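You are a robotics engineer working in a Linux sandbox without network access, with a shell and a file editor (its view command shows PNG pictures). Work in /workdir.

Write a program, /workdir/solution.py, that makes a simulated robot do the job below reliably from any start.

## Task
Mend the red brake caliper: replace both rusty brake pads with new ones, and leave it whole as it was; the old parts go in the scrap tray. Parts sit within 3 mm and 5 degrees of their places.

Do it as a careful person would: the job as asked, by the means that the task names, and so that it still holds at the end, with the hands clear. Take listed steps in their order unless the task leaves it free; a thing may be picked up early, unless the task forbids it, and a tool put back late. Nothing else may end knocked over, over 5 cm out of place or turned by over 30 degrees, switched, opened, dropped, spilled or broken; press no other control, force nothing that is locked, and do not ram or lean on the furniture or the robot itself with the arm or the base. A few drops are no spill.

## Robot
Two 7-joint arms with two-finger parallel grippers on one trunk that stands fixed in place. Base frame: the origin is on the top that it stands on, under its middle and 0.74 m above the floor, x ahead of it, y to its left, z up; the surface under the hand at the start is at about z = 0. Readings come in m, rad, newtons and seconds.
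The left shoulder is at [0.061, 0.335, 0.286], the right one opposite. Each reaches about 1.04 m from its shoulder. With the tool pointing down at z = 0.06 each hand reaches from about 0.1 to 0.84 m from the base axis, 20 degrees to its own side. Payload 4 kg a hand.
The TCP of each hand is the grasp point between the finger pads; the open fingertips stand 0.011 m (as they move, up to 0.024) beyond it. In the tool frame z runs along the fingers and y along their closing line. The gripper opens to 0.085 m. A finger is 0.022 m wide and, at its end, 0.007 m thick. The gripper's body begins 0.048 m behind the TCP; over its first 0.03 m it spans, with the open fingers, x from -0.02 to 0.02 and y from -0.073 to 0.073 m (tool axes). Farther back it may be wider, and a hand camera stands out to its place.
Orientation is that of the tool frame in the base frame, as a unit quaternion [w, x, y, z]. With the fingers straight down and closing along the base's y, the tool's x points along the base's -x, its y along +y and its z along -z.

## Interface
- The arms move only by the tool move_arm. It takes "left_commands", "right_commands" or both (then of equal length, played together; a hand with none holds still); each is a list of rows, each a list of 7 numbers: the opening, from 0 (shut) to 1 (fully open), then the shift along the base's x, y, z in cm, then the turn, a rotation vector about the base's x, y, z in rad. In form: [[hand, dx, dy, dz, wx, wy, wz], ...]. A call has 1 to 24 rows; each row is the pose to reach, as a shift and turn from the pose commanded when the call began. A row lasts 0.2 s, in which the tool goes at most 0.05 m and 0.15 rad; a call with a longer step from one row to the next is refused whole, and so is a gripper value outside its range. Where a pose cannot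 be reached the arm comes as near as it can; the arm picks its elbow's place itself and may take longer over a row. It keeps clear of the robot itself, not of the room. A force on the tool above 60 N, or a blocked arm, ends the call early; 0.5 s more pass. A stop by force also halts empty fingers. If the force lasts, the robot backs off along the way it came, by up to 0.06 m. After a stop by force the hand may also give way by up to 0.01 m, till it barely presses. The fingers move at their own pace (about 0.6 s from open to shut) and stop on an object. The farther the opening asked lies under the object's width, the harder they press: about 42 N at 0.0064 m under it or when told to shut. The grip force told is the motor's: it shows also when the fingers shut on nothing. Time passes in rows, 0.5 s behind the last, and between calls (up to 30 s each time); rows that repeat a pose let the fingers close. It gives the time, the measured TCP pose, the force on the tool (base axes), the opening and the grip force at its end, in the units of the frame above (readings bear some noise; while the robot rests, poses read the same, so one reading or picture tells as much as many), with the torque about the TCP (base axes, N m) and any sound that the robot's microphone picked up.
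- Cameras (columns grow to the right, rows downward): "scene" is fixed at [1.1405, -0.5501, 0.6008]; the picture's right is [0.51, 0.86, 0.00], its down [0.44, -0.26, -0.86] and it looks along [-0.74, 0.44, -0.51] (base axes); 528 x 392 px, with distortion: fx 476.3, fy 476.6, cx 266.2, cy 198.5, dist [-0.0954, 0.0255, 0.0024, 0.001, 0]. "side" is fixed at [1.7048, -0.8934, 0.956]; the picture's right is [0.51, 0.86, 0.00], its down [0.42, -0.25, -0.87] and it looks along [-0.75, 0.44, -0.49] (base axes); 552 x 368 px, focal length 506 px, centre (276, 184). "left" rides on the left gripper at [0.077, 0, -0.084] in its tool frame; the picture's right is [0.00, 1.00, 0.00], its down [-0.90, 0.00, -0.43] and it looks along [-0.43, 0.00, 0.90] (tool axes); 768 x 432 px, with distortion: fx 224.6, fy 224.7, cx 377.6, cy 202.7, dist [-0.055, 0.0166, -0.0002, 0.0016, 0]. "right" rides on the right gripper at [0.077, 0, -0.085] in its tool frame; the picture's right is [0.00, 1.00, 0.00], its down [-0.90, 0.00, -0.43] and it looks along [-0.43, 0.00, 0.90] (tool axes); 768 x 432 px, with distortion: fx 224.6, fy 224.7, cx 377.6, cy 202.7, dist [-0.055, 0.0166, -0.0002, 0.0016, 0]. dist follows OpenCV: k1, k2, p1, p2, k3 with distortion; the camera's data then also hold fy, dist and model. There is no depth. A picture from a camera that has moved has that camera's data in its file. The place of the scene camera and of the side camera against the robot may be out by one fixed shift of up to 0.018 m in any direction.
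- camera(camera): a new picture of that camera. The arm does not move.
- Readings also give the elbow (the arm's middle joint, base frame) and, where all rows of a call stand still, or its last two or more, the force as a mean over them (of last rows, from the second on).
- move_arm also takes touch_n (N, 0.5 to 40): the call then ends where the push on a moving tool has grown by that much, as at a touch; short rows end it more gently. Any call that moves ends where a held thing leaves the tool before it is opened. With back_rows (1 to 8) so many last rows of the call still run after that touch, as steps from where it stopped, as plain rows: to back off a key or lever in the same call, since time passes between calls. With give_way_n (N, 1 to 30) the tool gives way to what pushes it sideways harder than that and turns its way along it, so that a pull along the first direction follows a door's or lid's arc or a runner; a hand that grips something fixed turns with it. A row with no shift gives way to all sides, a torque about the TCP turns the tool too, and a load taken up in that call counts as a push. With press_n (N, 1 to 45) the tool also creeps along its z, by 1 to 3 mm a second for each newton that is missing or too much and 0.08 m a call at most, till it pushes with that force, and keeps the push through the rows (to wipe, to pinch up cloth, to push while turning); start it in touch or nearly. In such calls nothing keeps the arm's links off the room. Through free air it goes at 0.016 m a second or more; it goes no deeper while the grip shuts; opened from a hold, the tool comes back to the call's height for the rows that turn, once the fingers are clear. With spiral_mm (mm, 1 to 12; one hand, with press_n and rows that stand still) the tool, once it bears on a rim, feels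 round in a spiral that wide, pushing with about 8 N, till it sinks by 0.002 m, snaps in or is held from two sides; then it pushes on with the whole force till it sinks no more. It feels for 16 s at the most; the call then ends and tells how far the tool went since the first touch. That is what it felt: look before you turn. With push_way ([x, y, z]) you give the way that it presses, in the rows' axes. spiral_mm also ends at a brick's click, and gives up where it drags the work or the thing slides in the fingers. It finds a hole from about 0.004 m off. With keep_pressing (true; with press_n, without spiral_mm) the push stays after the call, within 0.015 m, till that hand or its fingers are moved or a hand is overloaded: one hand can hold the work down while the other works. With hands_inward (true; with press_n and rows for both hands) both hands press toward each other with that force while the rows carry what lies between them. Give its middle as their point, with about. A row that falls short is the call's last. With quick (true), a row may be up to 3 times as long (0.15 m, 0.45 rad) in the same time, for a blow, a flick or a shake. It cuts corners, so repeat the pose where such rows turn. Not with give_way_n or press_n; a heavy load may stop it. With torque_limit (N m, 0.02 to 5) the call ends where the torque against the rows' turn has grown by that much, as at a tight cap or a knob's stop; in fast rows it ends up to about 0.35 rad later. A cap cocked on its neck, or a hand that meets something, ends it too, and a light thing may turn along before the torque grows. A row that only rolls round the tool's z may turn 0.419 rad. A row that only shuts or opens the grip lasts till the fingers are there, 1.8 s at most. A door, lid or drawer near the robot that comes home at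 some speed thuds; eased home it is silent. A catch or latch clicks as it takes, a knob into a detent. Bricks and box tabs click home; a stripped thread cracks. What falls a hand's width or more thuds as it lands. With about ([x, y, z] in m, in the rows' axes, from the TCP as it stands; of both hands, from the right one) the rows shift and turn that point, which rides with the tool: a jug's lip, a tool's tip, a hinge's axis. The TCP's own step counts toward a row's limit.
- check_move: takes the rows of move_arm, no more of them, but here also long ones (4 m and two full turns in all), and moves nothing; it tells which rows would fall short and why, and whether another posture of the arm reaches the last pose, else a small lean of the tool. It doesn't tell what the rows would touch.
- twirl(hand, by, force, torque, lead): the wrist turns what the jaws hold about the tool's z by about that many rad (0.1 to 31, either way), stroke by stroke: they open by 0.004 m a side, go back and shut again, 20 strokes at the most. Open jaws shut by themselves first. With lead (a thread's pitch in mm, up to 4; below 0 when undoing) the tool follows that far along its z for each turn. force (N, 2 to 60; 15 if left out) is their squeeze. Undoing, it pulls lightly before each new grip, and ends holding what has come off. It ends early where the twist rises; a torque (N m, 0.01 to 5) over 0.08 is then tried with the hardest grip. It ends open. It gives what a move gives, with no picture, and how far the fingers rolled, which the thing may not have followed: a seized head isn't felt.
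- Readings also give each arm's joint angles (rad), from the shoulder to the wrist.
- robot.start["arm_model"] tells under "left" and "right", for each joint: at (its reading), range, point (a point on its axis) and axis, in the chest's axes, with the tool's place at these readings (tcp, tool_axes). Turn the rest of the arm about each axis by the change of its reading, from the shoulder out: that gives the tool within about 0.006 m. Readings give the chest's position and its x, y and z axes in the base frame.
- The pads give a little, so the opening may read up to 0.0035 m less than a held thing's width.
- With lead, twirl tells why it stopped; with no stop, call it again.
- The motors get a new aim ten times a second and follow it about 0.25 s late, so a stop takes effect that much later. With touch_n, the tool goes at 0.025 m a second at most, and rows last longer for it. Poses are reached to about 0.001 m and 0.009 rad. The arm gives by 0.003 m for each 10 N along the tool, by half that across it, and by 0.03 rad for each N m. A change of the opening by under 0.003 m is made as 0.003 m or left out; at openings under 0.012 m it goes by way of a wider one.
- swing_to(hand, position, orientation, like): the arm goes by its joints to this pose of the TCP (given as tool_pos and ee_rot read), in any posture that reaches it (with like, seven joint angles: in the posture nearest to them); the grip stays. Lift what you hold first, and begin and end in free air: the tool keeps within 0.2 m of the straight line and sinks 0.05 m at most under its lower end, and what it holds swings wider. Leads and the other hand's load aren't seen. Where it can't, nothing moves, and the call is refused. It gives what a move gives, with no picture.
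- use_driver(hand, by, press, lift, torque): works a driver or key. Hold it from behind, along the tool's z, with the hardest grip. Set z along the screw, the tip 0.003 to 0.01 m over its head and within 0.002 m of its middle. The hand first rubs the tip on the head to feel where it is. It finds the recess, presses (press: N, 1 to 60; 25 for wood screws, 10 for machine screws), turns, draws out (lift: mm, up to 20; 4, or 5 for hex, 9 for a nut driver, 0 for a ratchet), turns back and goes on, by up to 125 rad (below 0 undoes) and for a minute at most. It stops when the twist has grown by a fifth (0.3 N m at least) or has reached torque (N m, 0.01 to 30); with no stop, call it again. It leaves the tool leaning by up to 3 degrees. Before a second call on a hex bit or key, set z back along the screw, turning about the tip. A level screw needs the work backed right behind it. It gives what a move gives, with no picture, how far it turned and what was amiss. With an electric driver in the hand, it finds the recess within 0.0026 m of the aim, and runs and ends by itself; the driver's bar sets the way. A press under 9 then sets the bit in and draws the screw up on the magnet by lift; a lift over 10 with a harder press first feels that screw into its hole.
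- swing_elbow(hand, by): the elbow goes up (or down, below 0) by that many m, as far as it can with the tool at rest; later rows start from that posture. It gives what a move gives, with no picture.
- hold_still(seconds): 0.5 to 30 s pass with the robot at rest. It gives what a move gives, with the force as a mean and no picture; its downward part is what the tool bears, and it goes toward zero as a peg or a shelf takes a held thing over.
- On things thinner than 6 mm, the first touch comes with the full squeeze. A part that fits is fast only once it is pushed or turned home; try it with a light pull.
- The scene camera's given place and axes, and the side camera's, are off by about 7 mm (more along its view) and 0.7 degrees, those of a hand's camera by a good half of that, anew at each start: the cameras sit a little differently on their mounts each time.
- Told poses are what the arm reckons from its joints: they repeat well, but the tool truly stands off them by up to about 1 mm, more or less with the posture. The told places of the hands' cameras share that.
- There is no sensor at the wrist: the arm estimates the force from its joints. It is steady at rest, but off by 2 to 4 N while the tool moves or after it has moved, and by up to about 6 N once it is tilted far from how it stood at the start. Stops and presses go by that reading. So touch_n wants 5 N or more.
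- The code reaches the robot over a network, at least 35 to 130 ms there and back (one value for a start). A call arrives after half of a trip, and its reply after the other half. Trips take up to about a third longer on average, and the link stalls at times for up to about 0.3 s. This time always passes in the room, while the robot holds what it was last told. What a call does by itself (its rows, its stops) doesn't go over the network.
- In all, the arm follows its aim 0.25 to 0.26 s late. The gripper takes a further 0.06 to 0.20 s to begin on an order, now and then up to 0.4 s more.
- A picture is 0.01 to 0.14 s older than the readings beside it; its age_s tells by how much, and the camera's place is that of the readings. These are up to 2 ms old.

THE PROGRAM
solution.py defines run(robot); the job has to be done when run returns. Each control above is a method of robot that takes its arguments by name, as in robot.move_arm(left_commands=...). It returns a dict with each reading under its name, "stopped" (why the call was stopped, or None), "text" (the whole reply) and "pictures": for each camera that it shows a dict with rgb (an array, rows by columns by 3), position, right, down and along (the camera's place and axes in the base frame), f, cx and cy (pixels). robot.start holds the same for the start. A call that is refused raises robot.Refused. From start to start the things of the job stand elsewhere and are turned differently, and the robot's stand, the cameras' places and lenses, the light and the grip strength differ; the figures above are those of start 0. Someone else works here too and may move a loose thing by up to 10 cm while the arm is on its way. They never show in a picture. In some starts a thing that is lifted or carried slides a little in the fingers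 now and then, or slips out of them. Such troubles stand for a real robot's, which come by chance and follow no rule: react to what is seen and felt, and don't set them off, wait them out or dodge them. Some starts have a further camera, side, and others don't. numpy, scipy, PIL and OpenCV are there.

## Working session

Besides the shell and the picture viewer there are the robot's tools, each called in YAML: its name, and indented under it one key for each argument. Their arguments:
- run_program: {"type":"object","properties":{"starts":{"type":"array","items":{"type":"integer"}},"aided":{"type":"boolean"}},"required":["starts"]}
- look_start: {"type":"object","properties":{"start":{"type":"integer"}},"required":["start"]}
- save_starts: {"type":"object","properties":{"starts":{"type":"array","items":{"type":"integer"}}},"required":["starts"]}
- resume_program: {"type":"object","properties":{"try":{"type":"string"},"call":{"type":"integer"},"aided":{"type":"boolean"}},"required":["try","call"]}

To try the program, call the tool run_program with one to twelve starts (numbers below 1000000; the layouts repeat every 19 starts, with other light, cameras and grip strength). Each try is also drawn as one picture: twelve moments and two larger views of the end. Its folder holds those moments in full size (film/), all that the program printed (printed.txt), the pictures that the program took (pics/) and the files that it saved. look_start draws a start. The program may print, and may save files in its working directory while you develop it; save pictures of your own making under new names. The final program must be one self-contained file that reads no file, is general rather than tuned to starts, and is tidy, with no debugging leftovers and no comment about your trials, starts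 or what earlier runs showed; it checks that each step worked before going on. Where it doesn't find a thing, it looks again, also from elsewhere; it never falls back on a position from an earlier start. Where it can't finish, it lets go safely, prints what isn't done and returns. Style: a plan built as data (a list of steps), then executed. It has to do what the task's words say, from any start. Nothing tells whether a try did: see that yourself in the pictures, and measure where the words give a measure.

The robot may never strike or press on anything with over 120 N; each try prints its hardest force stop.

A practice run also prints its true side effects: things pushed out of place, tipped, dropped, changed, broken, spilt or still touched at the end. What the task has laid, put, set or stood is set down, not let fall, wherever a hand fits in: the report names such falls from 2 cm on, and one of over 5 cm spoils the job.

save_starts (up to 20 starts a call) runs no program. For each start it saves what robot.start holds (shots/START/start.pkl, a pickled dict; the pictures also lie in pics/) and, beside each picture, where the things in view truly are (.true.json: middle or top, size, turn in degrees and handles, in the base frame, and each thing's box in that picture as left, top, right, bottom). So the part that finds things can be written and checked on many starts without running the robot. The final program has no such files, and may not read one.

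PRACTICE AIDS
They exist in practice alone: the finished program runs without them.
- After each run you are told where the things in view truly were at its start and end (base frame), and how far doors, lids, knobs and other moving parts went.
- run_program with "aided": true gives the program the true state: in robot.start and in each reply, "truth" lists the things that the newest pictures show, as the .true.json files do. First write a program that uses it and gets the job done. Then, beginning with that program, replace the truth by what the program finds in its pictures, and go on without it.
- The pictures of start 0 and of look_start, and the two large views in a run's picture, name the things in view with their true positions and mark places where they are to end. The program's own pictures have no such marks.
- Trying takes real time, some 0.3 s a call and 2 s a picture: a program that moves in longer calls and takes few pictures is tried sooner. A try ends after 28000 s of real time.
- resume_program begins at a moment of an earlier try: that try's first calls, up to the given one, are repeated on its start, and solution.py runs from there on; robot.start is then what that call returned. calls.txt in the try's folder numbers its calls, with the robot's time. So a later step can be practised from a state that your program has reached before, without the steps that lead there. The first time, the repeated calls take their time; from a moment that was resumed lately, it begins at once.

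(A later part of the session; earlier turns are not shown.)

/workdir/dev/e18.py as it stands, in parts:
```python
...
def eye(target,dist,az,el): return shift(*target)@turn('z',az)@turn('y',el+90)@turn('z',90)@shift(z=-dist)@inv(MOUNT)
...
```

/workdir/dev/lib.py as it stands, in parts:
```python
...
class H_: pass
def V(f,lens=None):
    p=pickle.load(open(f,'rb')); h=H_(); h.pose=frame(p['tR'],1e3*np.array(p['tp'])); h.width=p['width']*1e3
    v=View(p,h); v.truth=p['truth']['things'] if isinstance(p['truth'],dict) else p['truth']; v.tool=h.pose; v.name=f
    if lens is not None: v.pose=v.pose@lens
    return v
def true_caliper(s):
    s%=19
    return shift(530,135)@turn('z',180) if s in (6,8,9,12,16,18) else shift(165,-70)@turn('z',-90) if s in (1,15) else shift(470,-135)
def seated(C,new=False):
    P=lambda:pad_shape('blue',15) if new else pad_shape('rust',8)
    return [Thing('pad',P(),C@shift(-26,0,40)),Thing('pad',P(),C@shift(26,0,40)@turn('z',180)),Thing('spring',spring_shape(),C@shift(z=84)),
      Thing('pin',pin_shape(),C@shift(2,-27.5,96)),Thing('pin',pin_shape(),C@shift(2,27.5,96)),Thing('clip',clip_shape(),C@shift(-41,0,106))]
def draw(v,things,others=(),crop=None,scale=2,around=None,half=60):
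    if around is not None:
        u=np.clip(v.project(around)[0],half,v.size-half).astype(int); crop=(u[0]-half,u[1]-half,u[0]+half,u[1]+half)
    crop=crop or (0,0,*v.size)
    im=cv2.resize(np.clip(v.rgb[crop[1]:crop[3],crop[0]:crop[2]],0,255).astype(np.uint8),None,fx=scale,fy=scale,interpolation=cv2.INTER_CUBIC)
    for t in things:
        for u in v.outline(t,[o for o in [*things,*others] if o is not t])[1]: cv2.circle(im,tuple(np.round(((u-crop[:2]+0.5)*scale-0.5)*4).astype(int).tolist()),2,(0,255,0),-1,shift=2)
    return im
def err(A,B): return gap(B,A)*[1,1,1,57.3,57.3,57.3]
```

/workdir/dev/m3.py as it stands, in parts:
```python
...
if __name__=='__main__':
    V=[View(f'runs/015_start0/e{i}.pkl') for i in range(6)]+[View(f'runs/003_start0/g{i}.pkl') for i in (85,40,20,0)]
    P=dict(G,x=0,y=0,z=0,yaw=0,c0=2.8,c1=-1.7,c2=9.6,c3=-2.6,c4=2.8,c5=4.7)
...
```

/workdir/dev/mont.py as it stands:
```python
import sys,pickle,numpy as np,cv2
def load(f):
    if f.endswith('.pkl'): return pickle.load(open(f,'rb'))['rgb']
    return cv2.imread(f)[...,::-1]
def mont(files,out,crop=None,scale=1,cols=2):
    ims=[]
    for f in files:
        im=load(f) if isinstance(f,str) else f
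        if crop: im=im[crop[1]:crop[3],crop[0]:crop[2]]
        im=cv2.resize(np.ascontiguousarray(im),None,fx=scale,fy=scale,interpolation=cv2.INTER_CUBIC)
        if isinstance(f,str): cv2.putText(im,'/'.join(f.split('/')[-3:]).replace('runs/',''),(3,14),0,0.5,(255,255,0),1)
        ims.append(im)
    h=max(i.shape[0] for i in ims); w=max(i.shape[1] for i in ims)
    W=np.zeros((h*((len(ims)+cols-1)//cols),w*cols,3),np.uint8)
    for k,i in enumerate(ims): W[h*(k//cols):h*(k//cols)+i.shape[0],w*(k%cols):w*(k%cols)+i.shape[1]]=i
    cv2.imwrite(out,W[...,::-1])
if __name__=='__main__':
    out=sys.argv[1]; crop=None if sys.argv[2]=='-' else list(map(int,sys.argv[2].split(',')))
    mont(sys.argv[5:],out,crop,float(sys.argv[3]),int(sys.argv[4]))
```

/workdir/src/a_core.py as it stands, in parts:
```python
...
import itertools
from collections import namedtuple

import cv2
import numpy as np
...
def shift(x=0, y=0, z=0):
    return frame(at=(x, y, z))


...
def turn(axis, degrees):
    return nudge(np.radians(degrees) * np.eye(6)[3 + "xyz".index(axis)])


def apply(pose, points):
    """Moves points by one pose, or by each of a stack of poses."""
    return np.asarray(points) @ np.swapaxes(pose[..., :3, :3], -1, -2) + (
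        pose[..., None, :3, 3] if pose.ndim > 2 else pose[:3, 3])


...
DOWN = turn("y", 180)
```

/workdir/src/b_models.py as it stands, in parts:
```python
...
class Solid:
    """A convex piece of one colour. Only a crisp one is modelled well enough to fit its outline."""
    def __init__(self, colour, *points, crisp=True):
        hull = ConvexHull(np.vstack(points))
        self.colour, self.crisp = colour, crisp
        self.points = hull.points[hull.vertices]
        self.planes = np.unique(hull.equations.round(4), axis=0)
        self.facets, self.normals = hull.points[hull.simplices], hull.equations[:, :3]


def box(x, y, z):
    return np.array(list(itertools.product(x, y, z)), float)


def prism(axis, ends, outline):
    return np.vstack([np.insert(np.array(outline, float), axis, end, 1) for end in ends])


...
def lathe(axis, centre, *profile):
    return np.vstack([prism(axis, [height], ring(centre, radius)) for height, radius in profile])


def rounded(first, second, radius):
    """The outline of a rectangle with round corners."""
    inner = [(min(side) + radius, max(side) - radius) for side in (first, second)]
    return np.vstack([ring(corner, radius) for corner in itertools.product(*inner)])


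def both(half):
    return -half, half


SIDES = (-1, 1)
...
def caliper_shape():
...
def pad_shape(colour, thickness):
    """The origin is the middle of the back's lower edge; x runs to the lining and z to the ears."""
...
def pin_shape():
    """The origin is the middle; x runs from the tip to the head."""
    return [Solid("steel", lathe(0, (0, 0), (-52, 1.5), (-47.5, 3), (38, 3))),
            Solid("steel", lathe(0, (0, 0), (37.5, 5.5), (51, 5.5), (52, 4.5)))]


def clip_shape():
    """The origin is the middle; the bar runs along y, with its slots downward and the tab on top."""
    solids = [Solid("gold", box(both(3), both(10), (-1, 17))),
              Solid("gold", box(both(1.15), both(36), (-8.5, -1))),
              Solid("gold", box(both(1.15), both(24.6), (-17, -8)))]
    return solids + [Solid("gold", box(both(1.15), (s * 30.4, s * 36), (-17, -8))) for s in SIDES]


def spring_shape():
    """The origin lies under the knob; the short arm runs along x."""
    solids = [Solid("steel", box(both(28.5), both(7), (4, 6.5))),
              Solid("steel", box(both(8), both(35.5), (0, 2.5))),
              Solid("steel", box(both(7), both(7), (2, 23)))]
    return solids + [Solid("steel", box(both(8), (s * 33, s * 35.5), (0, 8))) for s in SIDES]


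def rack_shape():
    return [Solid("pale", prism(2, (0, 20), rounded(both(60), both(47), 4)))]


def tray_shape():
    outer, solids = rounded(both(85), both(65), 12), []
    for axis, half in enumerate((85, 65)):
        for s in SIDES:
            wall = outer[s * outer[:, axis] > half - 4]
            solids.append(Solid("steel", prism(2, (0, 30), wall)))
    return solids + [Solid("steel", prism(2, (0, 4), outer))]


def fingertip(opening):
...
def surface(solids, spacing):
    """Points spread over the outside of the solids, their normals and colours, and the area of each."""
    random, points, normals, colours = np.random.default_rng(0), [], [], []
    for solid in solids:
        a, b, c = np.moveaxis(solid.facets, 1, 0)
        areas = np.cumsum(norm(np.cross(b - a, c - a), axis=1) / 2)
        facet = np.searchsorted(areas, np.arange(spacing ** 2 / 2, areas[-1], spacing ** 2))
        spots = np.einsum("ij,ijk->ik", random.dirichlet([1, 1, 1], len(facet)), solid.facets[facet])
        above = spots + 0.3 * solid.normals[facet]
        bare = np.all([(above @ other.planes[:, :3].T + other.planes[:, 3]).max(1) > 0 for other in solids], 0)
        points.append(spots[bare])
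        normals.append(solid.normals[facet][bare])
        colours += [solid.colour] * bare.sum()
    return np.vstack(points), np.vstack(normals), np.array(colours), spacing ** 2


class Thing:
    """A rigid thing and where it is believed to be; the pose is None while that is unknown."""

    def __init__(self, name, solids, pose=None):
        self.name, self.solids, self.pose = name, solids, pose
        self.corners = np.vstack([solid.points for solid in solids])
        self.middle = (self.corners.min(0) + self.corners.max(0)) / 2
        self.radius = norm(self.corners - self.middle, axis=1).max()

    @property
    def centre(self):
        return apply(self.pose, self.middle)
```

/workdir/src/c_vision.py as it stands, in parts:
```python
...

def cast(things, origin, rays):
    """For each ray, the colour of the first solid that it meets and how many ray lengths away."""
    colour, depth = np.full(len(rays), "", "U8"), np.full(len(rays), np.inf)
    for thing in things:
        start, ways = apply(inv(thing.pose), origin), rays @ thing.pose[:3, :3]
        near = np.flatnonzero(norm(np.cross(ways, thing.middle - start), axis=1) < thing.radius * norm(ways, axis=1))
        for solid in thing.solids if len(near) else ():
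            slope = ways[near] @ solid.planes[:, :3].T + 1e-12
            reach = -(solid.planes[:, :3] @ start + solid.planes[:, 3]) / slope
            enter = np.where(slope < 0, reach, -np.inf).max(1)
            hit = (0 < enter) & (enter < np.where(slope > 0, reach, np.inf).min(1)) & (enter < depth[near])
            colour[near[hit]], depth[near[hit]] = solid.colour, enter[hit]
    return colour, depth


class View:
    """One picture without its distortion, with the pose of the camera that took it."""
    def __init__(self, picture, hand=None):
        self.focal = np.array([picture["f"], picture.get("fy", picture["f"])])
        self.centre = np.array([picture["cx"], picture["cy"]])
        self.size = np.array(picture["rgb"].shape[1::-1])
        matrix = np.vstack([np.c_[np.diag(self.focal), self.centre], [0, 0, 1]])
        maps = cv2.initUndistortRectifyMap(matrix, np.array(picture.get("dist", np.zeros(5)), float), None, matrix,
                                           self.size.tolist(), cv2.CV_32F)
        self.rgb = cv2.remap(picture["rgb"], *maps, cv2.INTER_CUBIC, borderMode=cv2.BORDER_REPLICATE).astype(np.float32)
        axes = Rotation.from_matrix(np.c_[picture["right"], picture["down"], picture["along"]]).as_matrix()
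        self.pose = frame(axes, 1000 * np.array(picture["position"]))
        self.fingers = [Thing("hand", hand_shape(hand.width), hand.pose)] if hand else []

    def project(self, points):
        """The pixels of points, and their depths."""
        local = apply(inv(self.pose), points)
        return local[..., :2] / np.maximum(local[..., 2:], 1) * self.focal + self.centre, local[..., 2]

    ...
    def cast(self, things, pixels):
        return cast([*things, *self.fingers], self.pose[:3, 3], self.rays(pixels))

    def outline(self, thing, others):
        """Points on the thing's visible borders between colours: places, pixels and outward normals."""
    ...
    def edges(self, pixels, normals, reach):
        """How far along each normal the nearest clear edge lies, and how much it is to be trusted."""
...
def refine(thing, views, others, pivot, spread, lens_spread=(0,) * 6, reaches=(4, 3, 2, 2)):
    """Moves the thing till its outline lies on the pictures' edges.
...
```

View /tmp/a.png

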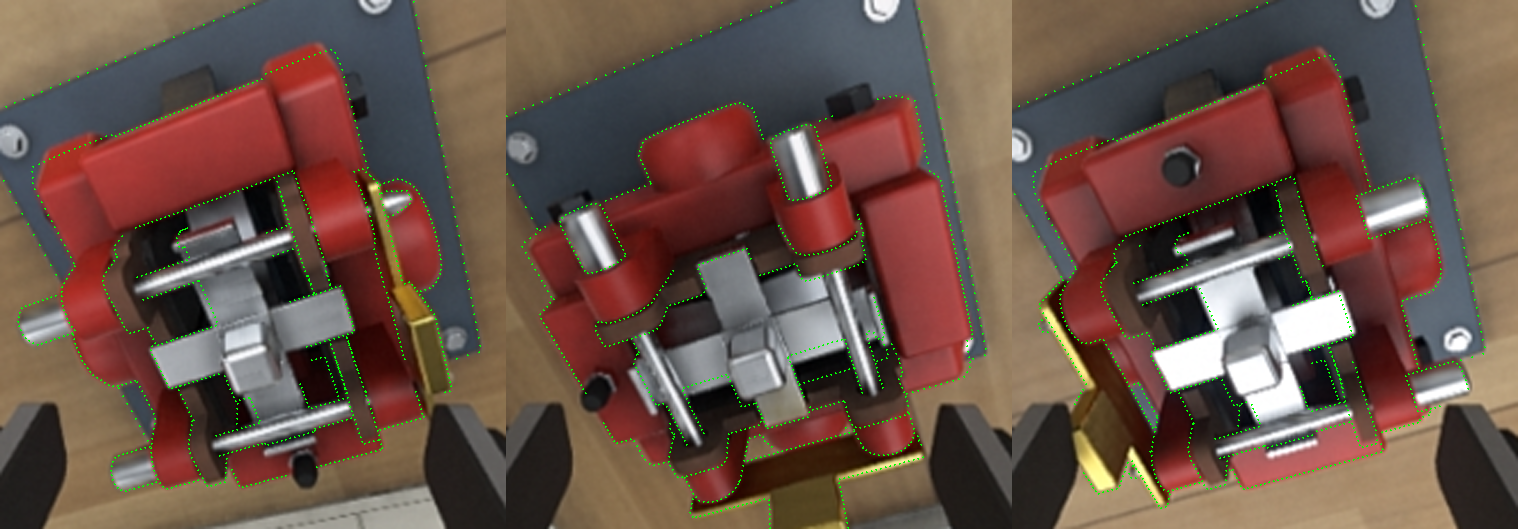

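```bash
cd /workdir; cat > /tmp/t.py <<'E'
exec(open('/workdir/dev/lib.py').read())
L=pickle.load(open('dev/lenses.pkl','rb')); D={}
for s in L:
    C=true_caliper(s); vs=[V(f,L[s]) for f in sorted(glob.glob(f'runs/019_start{s}/[ocrt]?.pkl'))]
    cal=Thing('caliper',caliper_shape(),C); refine(cal,vs[:4],seated(C),C,(10,10,1,0,0,.1)); C=cal.pose; oth=seated(C)
    tt=[t for v in vs for t in v.truth if t['name']=='scrap tray'][0]
    tray=Thing('tray',tray_shape(),shift(1e3*tt['centre'][0],1e3*tt['centre'][1])@turn('z',tt['yaw']))
    for x in tray.solids: x.colour='tray'
    for x in cal.solids:
        if x.colour=='steel': x.colour='disc'
    bench=Thing('b',[Solid('wood',box((-330,330),(-230,100),(-5,0)))],C)
    oth+=[Thing('rack',rack_shape(),C@shift(-240,-20)),tray,bench]+[Thing('p',pad_shape('blue',15),C@shift(x-7.5,-20,4)) for x in (-272,-208)]
    ws=[]; loc={}
    for v in vs:
        g=np.mgrid[0:432:2,0:768:2]; px=np.c_[g[1].ravel(),g[0].ravel()]; col,_=v.cast([cal,*oth],px.astype(float)); col=col.reshape(216,384); im=v.rgb[::2,::2]
        for c in set(col.ravel())-{''}:
            m=cv2.erode((col==c).astype(np.uint8),np.ones((3,3),np.uint8))>0
            if m.sum(): loc.setdefault(c,[]).append(im[m])
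        ws.append(np.median(im[col=='wood'],0))
    w=np.median(ws,0); print(s,w,np.log(w/w[1])[[0,2]],np.ptp(np.log(np.array(ws)),axis=0))
    for c in loc:
        a=np.vstack(loc[c]); a=a[np.random.choice(len(a),1500)]; D.setdefault(c,[]).append(np.c_[a,np.tile(w,(1500,1))])
D={c:np.vstack(D[c]) for c in D}; pickle.dump(D,open('/tmp/col.pkl','wb'))
for c,a in D.items():
    x=np.log((np.maximum(a[:,:3],0)/a[:,3:])+0.05); f=np.c_[x[:,0]-x[:,1],x[:,2]-x[:,1],x[:,1]]
    print('%6s'%c,*[np.percentile(f[:,i],[5,25,50,75,95]) for i in range(3)])
E
python3 /tmp/t.py
```

```text
1 [128. 107.  83.] [ 0.18 -0.25] [0.14 0.16 0.17]
2 [161. 124.  87.] [ 0.26 -0.35] [0.33 0.35 0.36]
3 [148. 119.  83.] [ 0.22 -0.36] [0.21 0.22 0.24]
4 [129. 106.  77.] [ 0.2  -0.32] [0.2  0.21 0.26]
5 [161. 128.  93.] [ 0.23 -0.32] [0.18 0.21 0.24]
6 [150. 125.  92.] [ 0.18 -0.31] [0.14 0.15 0.23]
7 [164. 134.  95.] [ 0.2  -0.34] [0.26 0.29 0.34]
8 [152. 139. 115.] [ 0.09 -0.19] [0.2  0.22 0.28]
9 [162. 136. 102.] [ 0.17 -0.29] [0.25 0.26 0.34]
10 [152. 127.  95.] [ 0.18 -0.29] [0.13 0.16 0.23]
12 [156. 133. 106.] [ 0.16 -0.23] [0.2  0.24 0.29]
15 [150. 128. 101.] [ 0.16 -0.24] [0.24 0.23 0.16]
  hand [-0.19 -0.15 -0.11 -0.06  0.02] [-0.03  0.13  0.19  0.23  0.28] [-1.76 -1.31 -1.1  -0.04  0.38]
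 slate [-0.34 -0.3  -0.28 -0.26 -0.23] [0.32 0.36 0.38 0.4  0.43] [-1.29 -0.73 -0.54 -0.39 -0.18]
  disc [-0.3  -0.22 -0.18 -0.1   0.23] [0.14 0.22 0.29 0.33 0.39] [-1.65 -0.91 -0.67 -0.42  0.48]
  pale [-0.22 -0.21 -0.2  -0.19 -0.15] [0.2  0.25 0.27 0.28 0.3 ] [-0.18  0.1   0.28  0.4   0.53]
 steel [-0.22 -0.2  -0.19 -0.17 -0.06] [0.18 0.26 0.29 0.31 0.33] [-0.73 -0.09  0.18  0.48  0.71]
   red [0.44 0.64 0.8  0.95 1.14] [-0.07  0.06  0.18  0.22  0.27] [-1.74 -1.29 -0.93 -0.69 -0.37]
  wood [-0.04 -0.02  0.    0.02  0.04] [-0.06 -0.02  0.01  0.03  0.06] [-0.3  -0.07  0.05  0.13  0.25]
  rust [0.04 0.09 0.12 0.16 0.32] [-0.    0.06  0.09  0.12  0.17] [-1.77 -1.29 -0.95 -0.63 -0.42]
  gold [-0.09  0.03  0.12  0.2   0.63] [-0.83 -0.59 -0.49 -0.38 -0.22] [-1.5  -0.81 -0.5  -0.31  0.5 ]
  dark [-0.21 -0.18 -0.16 -0.14  0.07] [0.16 0.22 0.25 0.27 0.32] [-2.   -0.93 -0.74 -0.61 -0.33]
  blue [-0.79 -0.7  -0.64 -0.53 -0.28] [0.55 0.82 0.87 0.9  0.96] [-1.13 -0.93 -0.79 -0.52 -0.1 ]
  tray [-0.24 -0.22 -0.21 -0.2  -0.04] [0.06 0.28 0.31 0.32 0.33] [-0.86 -0.46  0.02  0.24  0.4 ]
```

```bash
cd /workdir; python3 - <<'E'
s=open('src/c_vision.py').read()
s=s.replace('''def cast(things''','''# Redness, blueness and brightness (logarithms, against the bench's wood): middle and tolerance.
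PALETTE = {
    "wood": ((0, 0, 0), (0.09, 0.14, 1.2)),
    "red": ((0.85, 0.2, -0.7), (0.5, 0.35, 1.6)),
    "blue": ((-0.7, 0.9, -0.6), (0.45, 0.45, 1.4)),
    "rust": ((0.2, 0.08, -0.75), (0.18, 0.14, 0.9)),
    "gold": ((0.05, -0.55, -0.2), (0.3, 0.36, 1.8)),
    "slate": ((-0.3, 0.4, -0.6), (0.12, 0.13, 1.0)),
    "steel": ((-0.2, 0.29, 0.15), (0.14, 0.17, 1.3)),
    "pale": ((-0.2, 0.27, 0.25), (0.12, 0.15, 0.7)),
    "dark": ((-0.17, 0.26, -1.1), (0.16, 0.18, 1.0)),
}
UNEXPLAINED = 0.4


def tones(rgb):
    red, green, blue = np.moveaxis(np.log(np.maximum(rgb, 0) + 6), -1, 0)
    return np.stack([red - green, blue - green, green], -1)


def likeness(tone, colour):
    middle, tolerance = np.float32(PALETTE[colour])
    return 1 / (1 + (((tone - middle) / tolerance) ** 2).sum(-1) ** 2)


def cast(things''')
s=s.replace('''    def project(self''','''        self.tones = tones(cv2.GaussianBlur(self.rgb, (0, 0), 0.6))

    def wood(self):
        """The tone of the bench: the commonest among the warm ones."""
        tone = self.tones[::4, ::4].reshape(-1, 3)
        tone = tone[(tone[:, 0] < 0.45) & (tone[:, 1] > -0.6) & (tone[:, 2] > 4)]
        warmth = tone[:, 0] - tone[:, 1]
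        wood = np.median(tone[warmth > np.percentile(warmth, 85)], 0)
        for _ in range(3):
            wood = np.median(tone[likeness(tone - wood, "wood") > 0.5], 0)
        return wood

    def project(self''').replace("hand else []\n\n        self.tones","hand else []\n        self.tones")
s+='''

class Evidence:
    """How much better a thing at some pose explains one view than the scene without it does."""

    def __init__(self, view, thing, others, places, margin, is_free):
        self.view = view
        self.points, self.normals, colours, self.area = thing.skin
        names, self.colours = np.unique(colours, return_inverse=True)
        pixels, depth = view.project(places)
        pad = (thing.radius + margin) * 1.4 * view.focal / np.maximum(depth, 30)[:, None]
        self.low = np.clip((pixels - pad).min(0), 0, view.size - 2).astype(int)
        high = np.clip((pixels + pad).max(0), self.low + 1, view.size).astype(int)
        self.stride = int(np.sqrt(np.prod(high - self.low) / 90000)) + 1
        grid = np.stack(np.meshgrid(*map(np.arange, self.low, high, [self.stride] * 2)), -1)
        tone, pixels = view.tones[grid[..., 1], grid[..., 0]], grid.reshape(-1, 2)
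        expected, depth = view.cast(others, pixels)
        rays, origin = view.rays(pixels), view.pose[:3, 3]
        bench = -origin[2] / np.minimum(rays[:, 2], -1e-3)
        if is_free:
            expected[(expected == "") & is_free(origin + rays * bench[:, None])] = "wood"
        expected, self.depth = expected.reshape(grid.shape[:2]), np.minimum(depth, bench).reshape(grid.shape[:2])
        explained = np.full(expected.shape, 1 if is_free else UNEXPLAINED, np.float32)
        for colour in set(expected.ravel()) & set(PALETTE):
            explained[expected == colour] = np.maximum(likeness(tone[expected == colour], colour), UNEXPLAINED)
        self.match = np.array([likeness(tone, name) for name in names])
        self.gain = self.match - explained
        self.depth[expected == "hand"] = np.minimum(self.depth, np.maximum(self.depth - 3, 0))[expected == "hand"]

    def weigh(self, poses):
        """For each pose, in pixels: the gain, the area of the right colour, and the area in sight."""
        relative = (inv(self.view.pose) @ poses).astype(np.float32)
        seen = apply(relative, self.points)
        facing = -np.einsum("nij,nij->ni", seen, self.normals @ np.swapaxes(relative[:, :3, :3], 1, 2))
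        depth = np.maximum(seen[..., 2], 20)
        cells = np.rint((seen[..., :2] / depth[..., None] * self.view.focal + self.view.centre - self.low) / self.stride)
        column, row = np.moveaxis(np.clip(cells, 0, np.array(self.depth.shape[::-1]) - 1).astype(int), -1, 0)
        visible = (column == cells[..., 0]) & (row == cells[..., 1]) & (depth < self.depth[row, column] + 3)
        area = np.maximum(facing, 0) * visible * self.area * self.view.focal.prod() / depth ** 3
        return np.stack([(area * self.gain[self.colours, row, column]).sum(1),
                         (area * self.match[self.colours, row, column]).sum(1), area.sum(1)], -1)


def search(thing, views, others, guesses, axes, spread, is_free=None):
    """Moves the thing to the pose near one of the guesses that explains the views best.

    It may shift along and turn about the axes by about spread. Gives the gain for each pixel that the
    thing covers, and the share of those that have the right colour.
    """
    guesses, random = np.array(guesses), np.random.default_rng(0)
    places = apply(guesses, thing.middle[None])[:, 0]
    evidence = [Evidence(view, thing, others, places, 3 * max(spread[:3]), is_free) for view in views]

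    def weigh(poses):
        return np.vstack([sum(e.weigh(poses[k:k + 1000]) for e in evidence) for k in range(0, len(poses), 1000)])

    best = guesses[np.argsort(-weigh(guesses)[:, 0])[:24]]
    for round_ in range(12 if np.any(spread) else 0):
        tries = max(30, 160 // len(best))
        steps = random.normal(size=(len(best), tries, 2, 3)) * np.reshape(spread, (2, 3)) * 0.78 ** round_ @ axes.T
        steps[:, 0] = 0
        turns = Rotation.from_rotvec(steps[:, :, 1].reshape(-1, 3)).as_matrix().reshape(len(best), tries, 3, 3)
        poses = np.repeat(best[:, None], tries, 1)
        poses[..., :3, :3] = turns @ poses[..., :3, :3]
        poses[..., :3, 3] += steps[:, :, 0] + (best[:, None, :3, :3] - poses[..., :3, :3]) @ thing.middle
        gains = weigh(poses.reshape(-1, 4, 4))[:, 0].reshape(len(best), tries)
        order = np.argsort(-gains.max(1))[:max(2, int(len(best) * 0.75))]
        best = poses[order, gains.argmax(1)[order]]
    thing.pose = best[0]
    gain, match, area = weigh(best[:1])[0]
    return gain / (area + 30), match / (area + 30)
'''
s=s.replace('''        self.depth[expected == "hand"] = np.minimum(self.depth, np.maximum(self.depth - 3, 0))[expected == "hand"]\n''','')
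open('src/c_vision.py','w').write(s)
s=open('src/b_models.py').read()
s=s.replace("    return np.vstack(points), np.vstack(normals), np.array(colours), spacing ** 2","    return np.float32(np.vstack(points)), np.float32(np.vstack(normals)), np.array(colours), spacing ** 2")
s=s.replace('''    @property
    def centre''','''    @cached_property
    def skin(self):
        return surface(self.solids, np.sqrt(sum(solid.area for solid in self.solids) / 700))

    @property
    def centre''').replace("self.colour, self.crisp = colour, crisp","self.colour, self.crisp, self.area = colour, crisp, hull.area")
open('src/b_models.py','w').write(s)
s=open('src/a_core.py').read().replace("from collections import namedtuple\n","from collections import namedtuple\nfrom functools import cached_property\n"); open('src/a_core.py','w').write(s)
s=open('dev/lib.py').read()
s=s.replace("def V(f,lens=None):","def V(f,lens=None,wood=None):").replace("    if lens is not None: v.pose=v.pose@lens\n","    if lens is not None: v.pose=v.pose@lens\n    v.white=v.wood() if wood is None else wood; v.tones=v.tones-v.white\n")
open('dev/lib.py','w').write(s)
E
cat > /tmp/t.py <<'E'
exec(open('/workdir/dev/lib.py').read())
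ims=[]
COL=dict(wood=(170,130,80),red=(255,0,0),blue=(0,0,255),rust=(140,40,120),gold=(255,255,0),slate=(0,120,120),steel=(200,200,200),dark=(50,50,50))
def lab(v):
    L=np.array([likeness(v.tones,c) for c in COL]); im=np.array(list(COL.values()),np.uint8)[L.argmax(0)]; im[L.max(0)<0.4]=(0,160,0); return cv2.resize(im,None,fx=0.5,fy=0.5,interpolation=cv2.INTER_NEAREST)
for s in range(19):
    st=pickle.load(open(f'shots/{s}/start.pkl','rb')); o=[]
    for k,p in st['pictures'].items():
        v=View(p); w=v.wood(); v.tones-=w; o.append(w[:2])
        if s in (8,15) and k!='side': ims.append(lab(v))
    if s%3==2: print(s,*o)
for f in ('019_start8/o0','019_start1/o2','019_start1/c0','015_start0/t0','015_start0/sp0','018_start0/c4'): ims.append(lab(V(f'runs/{f}.pkl')))
mont(ims,'/tmp/a.png',None,1,4)
E
python3 /tmp/t.py
```

```text
2 [ 0.23 -0.37] [ 0.25 -0.37] [ 0.19 -0.29] [ 0.24 -0.37]
5 [ 0.23 -0.35] [ 0.22 -0.32] [ 0.16 -0.27] [ 0.21 -0.34]
8 [ 0.19 -0.25] [ 0.17 -0.23] [ 0.08 -0.21] [ 0.16 -0.23]
11 [ 0.17 -0.3 ] [ 0.18 -0.29] [ 0.14 -0.25] [ 0.16 -0.29]
14 [ 0.24 -0.32] [ 0.21 -0.3 ] [ 0.23 -0.31] [ 0.22 -0.33]
17 [ 0.25 -0.37] [ 0.21 -0.33] [ 0.17 -0.27] [ 0.15 -0.31]
```

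View /tmp/a.png

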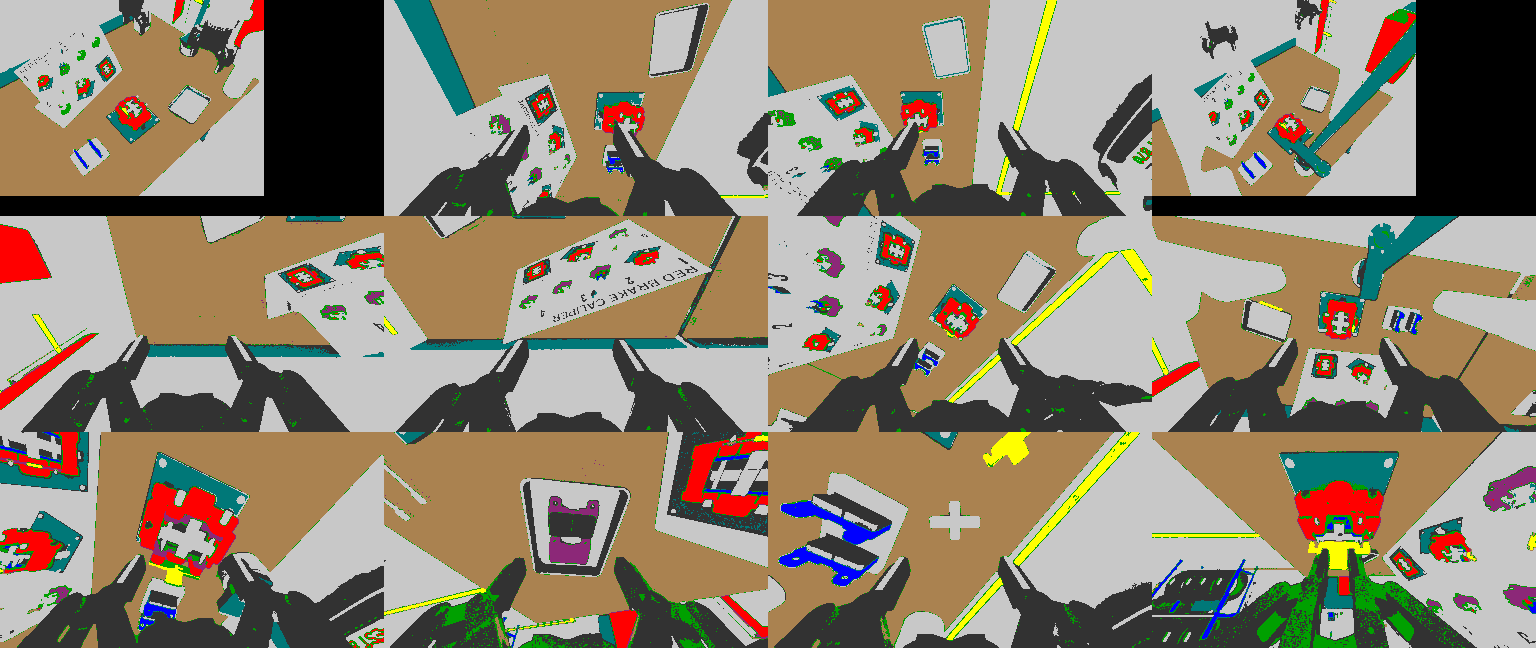

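```bash
cd /workdir; cat > /tmp/t.py <<'E'
exec(open('/workdir/dev/lib.py').read())
L=pickle.load(open('dev/lenses.pkl','rb'))
# start 0 lens
C=true_caliper(0); vs=[V(f'runs/015_start0/e{i}.pkl') for i in range(6)]; cal=Thing('c',caliper_shape(),C)
f,L[0]=refine(cal,vs,[],C,(10,10,1,0,0,.1),(4,4,8,.01,.01,.01),(12,8,6,4,3,2,2)); print(f,err(cal.pose,C),err(L[0],np.eye(4))); pickle.dump(L,open('dev/lenses.pkl','wb'))
def scan(make,views,others,pose,P,spread=(3,3,0,0,0,.05)):
    for it in range(2):
      for k in P:
        sc=[]
        for d in np.arange(-4,4.1,0.5):
            t=Thing('t',make({**P,k:P[k]+d}),pose); s=0
            for v in views:
                _,px,n=v.outline(t,others); o,w=v.edges(px,n,3); s+=np.mean(w*np.exp(-o**2))
            sc.append((s/len(views),d))
        P[k]+=max(sc)[1]; t=Thing('t',make(P),pose); f=refine(t,views,others,pose,spread)[0]; pose=t.pose
    print(P,round(f,2),pose[:3,3]); return t
ims=[]
for s in (2,5):
    C=true_caliper(s); vs=[V(f'runs/019_start{s}/r{i}.pkl',L[s]) for i in (0,1)]
    pads=[Thing('p',pad_shape('blue',15),C@shift(x-7.5,-20,4)) for x in (-272,-208)]
    for p in pads: print(refine(p,vs,[q for q in pads if q is not p]+[Thing('r',rack_shape(),C@shift(-240,-20))],p.pose,(3,3,2,0,0,.05))[0],apply(inv(C),p.pose[:3,3]))
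    t=scan(lambda P:[Solid('pale',prism(2,(0,P['h']),rounded(both(P['x']),both(P['y']),3)))],vs,pads,C@shift(-240,-20),dict(x=58,y=47,h=18))
ims+=[draw(v,[t,*pads],around=t.centre,half=95,scale=2) for v in vs]
tt=[t for t in vs[0].truth+V('runs/019_start5/t0.pkl').truth if t['name']=='scrap tray'][0]; vs=[V(f'runs/019_start5/t{i}.pkl',L[5]) for i in (0,1)]
tray=Thing('tray',tray_shape(),shift(1e3*tt['centre'][0],1e3*tt['centre'][1])@turn('z',tt['yaw'])); print(refine(tray,vs,[],tray.pose,(3,3,0,0,0,.05))[0],tray.centre,tt['centre'])
ims+=[draw(vs[0],[tray],around=tray.centre,half=120,scale=1.58)]
vs=[V(f'runs/015_start0/sp{i}.pkl',L[0]) for i in range(4)]; sp=Thing('s',spring_shape(),shift(310,-270,11)@turn('z',30)@shift(z=-11)); print(refine(sp,vs,[],sp.pose,(3,3,2,0,0,.05))[0],sp.pose[:3,3])
ims+=[draw(v,[sp],around=sp.centre,half=63,scale=3) for v in vs]
v=V('runs/019_start1/o2.pkl',L[1]); m=Thing('m',[Solid('slate',lathe(2,(0,0),(0,50),(60,50))),Solid('dark',lathe(2,(0,0),(60,25),(330,25)))],np.eye(4)); ims.append(draw(v,[m],crop=(300,0,520,220),scale=1.72))
mont(ims,'/tmp/a.png',None,1,4)
E
python3 /tmp/t.py
```

```text
0.7557443394769242 [ 0.3  -0.02  1.18  0.    0.    0.63] [ 2.47 -0.91  8.52 -0.03  0.31 -0.09]
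0.8508701784730418 [-279.39  -20.19    3.64]
0.9192894101142883 [-214.79  -20.15    3.91]
{'x': np.float64(62.5), 'y': np.float64(46.5), 'h': np.float64(17.5)} 0.88 [ 230.41 -154.96    0.  ]
0.9212641239440935 [-279.98  -20.02    3.57]
0.8656203705103286 [-215.35  -20.14    3.82]
{'x': np.float64(62.5), 'y': np.float64(46.5), 'h': np.float64(17.0)} 0.93 [ 229.9  -154.78    0.  ]
0.7132715712277553 [ 727.19 -182.7    15.  ] [0.727, -0.183, 0.015]
0.40575615626552247 [ 310.3  -270.01   -0.  ]
```

View /tmp/a.png

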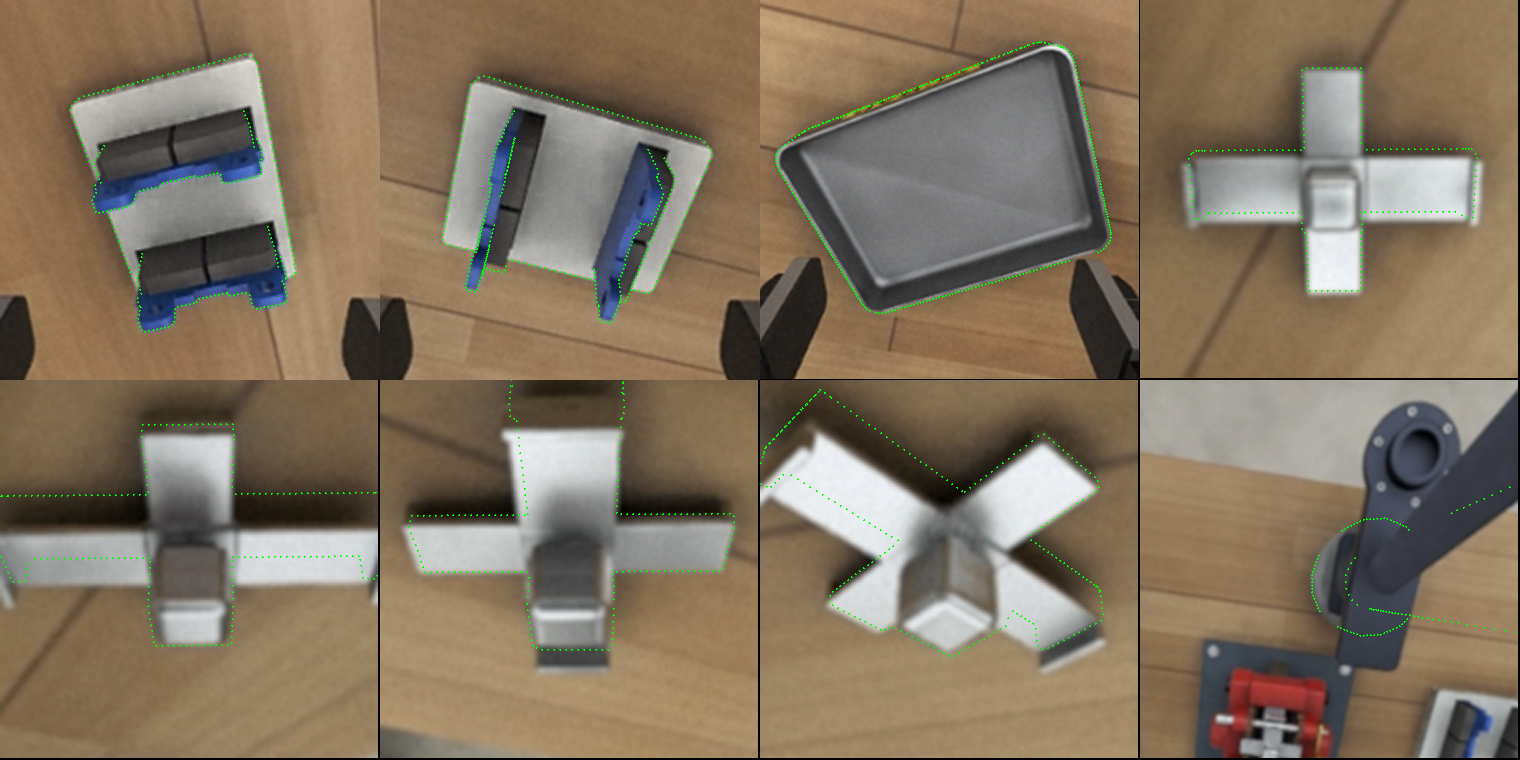

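```bash
cd /workdir; cat > /tmp/t2.py <<'E'
exec(open('/workdir/dev/lib.py').read())
L=pickle.load(open('dev/lenses.pkl','rb'))
def scan(make,views,others,pose,P,spread=(3,3,0,0,0,.05),n=2,R=4):
    for it in range(n):
      for k in P:
        sc=[]
        for d in np.arange(-R,R+.1,0.5):
            try: t=Thing('t',make({**P,k:P[k]+d}),pose); s=0
            except Exception: continue
            for v in views:
                _,px,nn=v.outline(t,others); o,w=v.edges(px,nn,3); s+=np.mean(w*np.exp(-o**2))
            sc.append((s/len(views),-abs(d),d))
        P[k]+=float(max(sc)[2]); t=Thing('t',make(P),pose); f=refine(t,views,others,pose,spread)[0]; pose=t.pose
    print(P,round(f,2),pose[:3,3]); return t
vs=[V(f'runs/015_start0/sp{i}.pkl',L[0]) for i in range(4)]
def make(P):
    S=[Solid('steel',box(both(P['xl']),both(P['xw']),(P['xz0'],P['xz1']))),Solid('steel',box(both(P['yw']),both(P['yl']),(P['yz0'],P['yz1']))),Solid('steel',box(both(7),both(7),(5,P['k'])))]
    return S+[Solid('steel',box(both(P['lw']),(s*(P['yl']-2),s*P['yl']),(P['yz0'],P['lz']))) for s in SIDES]
t=scan(make,vs,[],shift(310,-270)@turn('z',30),dict(yz0=5,yz1=7,xz0=4.5,xz1=6.5,xl=28.5,xw=7,yw=8,yl=35.5,lz=13,lw=8,k=23),n=3)
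ims=[draw(v,[t],around=t.centre,half=75,scale=2.5) for v in vs]
mont(ims,'/tmp/a.png',None,1,4)
E
python3 /tmp/t2.py
```

```text
{'yz0': 9.0, 'yz1': 8.5, 'xz0': 6.0, 'xz1': 6.5, 'xl': 29.0, 'xw': 7.0, 'yw': 8.0, 'yl': 34.0, 'lz': 13.0, 'lw': 6.5, 'k': 22.0} 0.89 [ 309.93 -270.24    0.  ]
```

View /tmp/a.png

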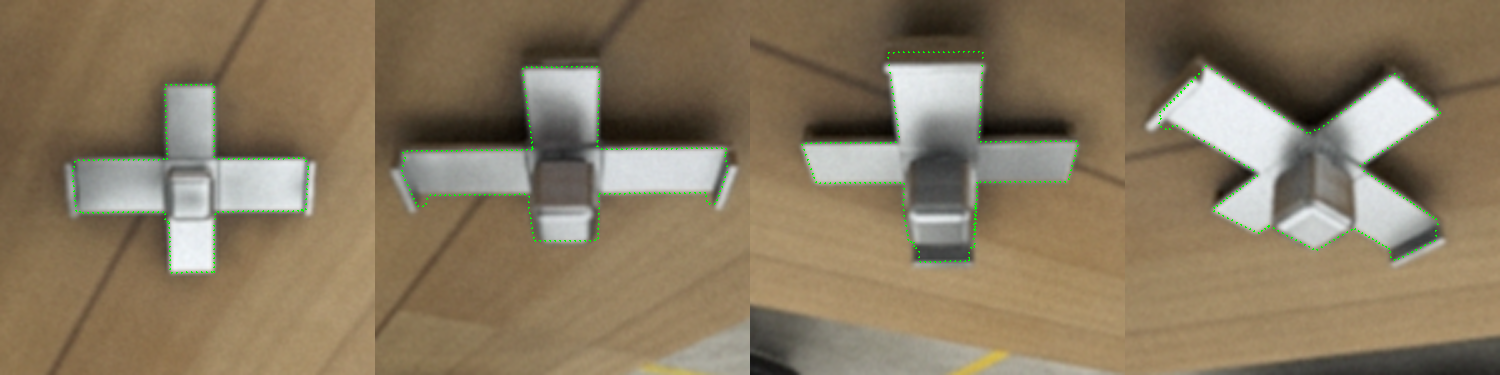

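```bash
cd /workdir; python3 - <<'E'
s=open('src/b_models.py').read()
a=s.index('def spring_shape'); b=s.index('def tray_shape')
s=s[:a]+'''def spring_shape():
    """The origin lies under the knob, level with the feet; the short arm runs along x."""
    solids = [Solid("steel", box(both(28.5), both(7), (4.5, 6.5))),
              Solid("steel", box(both(8), both(34), (6.5, 8.5))),
              Solid("steel", box(both(7), both(7), (6, 22.5)))]
    for s in SIDES:
        solids += [Solid("steel", box(both(8), (s * 33.5, s * 35.5), (7, 14))),
                   Solid("steel", box(both(8), (s * 33.5, s * 35.5), (0, 7)), crisp=False)]
    return solids


def rack_shape():
    return [Solid("pale", prism(2, (0, 17.5), rounded(both(62.5), both(46.5), 3)))]


def mast_shape():
    return [Solid("slate", lathe(2, (0, 0), (0, 55), (110, 55)), crisp=False),
            Solid("slate", lathe(2, (0, 0), (100, 25)), lathe(2, (-100, 0), (800, 25)), crisp=False)]


'''+s[b:]
open('src/b_models.py','w').write(s)
E
cat > /tmp/t.py <<'E'
exec(open('/workdir/dev/lib.py').read())
L=pickle.load(open('dev/lenses.pkl','rb')); C=true_caliper(0); cal=Thing('c',caliper_shape(),C); W=V('runs/015_start0/sp0.pkl').white
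S=seated(C,True); ims=[]
def test(f,shape,pose,others,sp=(3,.3,3,.005,.06,.005),ref=None):
    v=V(f,L[0],W); T=v.tool; out=[]
    for d in ((0,0,0),(3,2,4),(-4,-3,-6)):
        t=Thing('t',shape,T@shift(d[0],0,d[1])@shift(z=15)@turn('y',d[2])@shift(z=-15)@inv(T)@pose); t0=time.time()
        g,q=search(t,[v],others,[t.pose],T[:3,:3],(3,0,3,0,.08,0)); a=err(inv(T)@t.pose,inv(T)@pose)[[0,2,4]]
        fit=refine(t,[v],others,T@shift(z=15),sp)[0]
        out.append('g%.2f q%.2f %s fit %.2f %s'%(g,q,a.round(1),fit,err(inv(T)@t.pose,inv(T)@pose)[[0,1,2,4]].round(1)))
    print(f[5:],*out,round(time.time()-t0,1),sep=' | '); ims.append(draw(v,[t],others,crop=(290,120,470,350),scale=1.4))
tool=lambda f:V(f).tool
f='runs/016_start0/n01.pkl'; test(f,pad_shape('blue',15),tool(f)@inv(shift(7.5,0,60)@turn('z',-90)@DOWN),[cal])
f='runs/016_start0/n11.pkl'; test(f,pad_shape('blue',15),tool(f)@inv(shift(7.5,0,60)@turn('z',-90)@DOWN),[cal,S[0]])
f='runs/016_start0/s4.pkl'; test(f,spring_shape(),tool(f)@inv(shift(-1,0,34.5)@turn('z',180)@DOWN),[cal,*S[:2]])
for k in '01':
  f=f'runs/016_start0/pi{k}.pkl'; test(f,pin_shape(),tool(f)@inv(shift(3,0,21)@turn('z',180)@DOWN),[cal,*S[:3]],(3,.3,.5,.005,.01,.005))
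f='runs/018_start0/c4.pkl'; test(f,clip_shape(),shift(438,-135,136.3),[cal,*S[:5]])
mont(ims,'/tmp/a.png',None,1,6)
E
python3 /tmp/t.py
```

```text
016_start0/n01.pkl | g0.30 q0.80 [-0.6  0.2 -0.6] fit 0.75 [ 0.8 -0.3 -1.3  1. ] | g0.30 q0.80 [-1.2  0.2 -1.4] fit 0.76 [ 0.8 -0.3 -1.3  1. ] | g0.32 q0.81 [-6.7  2.4 -5.5] fit 0.75 [ 0.5 -0.3 -1.2  0.5] | 0.8
016_start0/n11.pkl | g0.35 q0.85 [ 1.1 -1.4  3.2] fit 0.73 [ 1.6 -0.2 -1.7  1.1] | g0.36 q0.85 [ 1.8 -1.1  3.5] fit 0.73 [ 1.6 -0.2 -1.7  1.1] | g0.36 q0.86 [ 1.7 -1.   3.9] fit 0.74 [ 1.7 -0.2 -1.7  1.2] | 0.7
016_start0/s4.pkl | g0.27 q0.82 [ 1.4 -3.5  2.8] fit 0.80 [-1.4  0.  -1.2  1.8] | g0.27 q0.81 [ -1.4  -3.3 -14.6] fit 0.62 [ -4.1   0.1  -2.3 -15.4] | g0.29 q0.83 [ -1.6  -3.4 -10.3] fit 0.72 [ -3.6   0.1  -1.7 -10.4] | 0.7
016_start0/pi0.pkl | g0.41 q0.81 [-2.  -0.2  0.9] fit 0.70 [-2.6  0.1 -0.1  1.2] | g0.41 q0.81 [-1.3 -2.   4.5] fit 0.55 [-1.4  0.2 -1.9  4.6] | g0.40 q0.81 [-1.6 -0.3  0.6] fit 0.79 [-0.4  0.1 -0.3  0.5] | 0.2
016_start0/pi1.pkl | g0.42 q0.82 [-0.7  0.5  2.5] fit 0.75 [0.4 0.2 0.8 2.8] | g0.42 q0.83 [-1.9  3.2 -1.1] fit 0.73 [-2.9 -0.   3.2 -1. ] | g0.42 q0.83 [-2.4  3.  -1.2] fit 0.66 [-2.9 -0.1  3.  -1.2] | 0.3
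018_start0/c4.pkl | g0.49 q0.89 [-1.  -1.1  2.3] fit 0.68 [-1.2  0.1  0.1  0.8] | g0.49 q0.89 [-1.3 -1.8  7.4] fit 0.71 [-2.1  0.   1.   3.9] | g0.49 q0.89 [-1.1 -1.   2.4] fit 0.68 [-1.3  0.1  0.1  0.9] | 0.6
```

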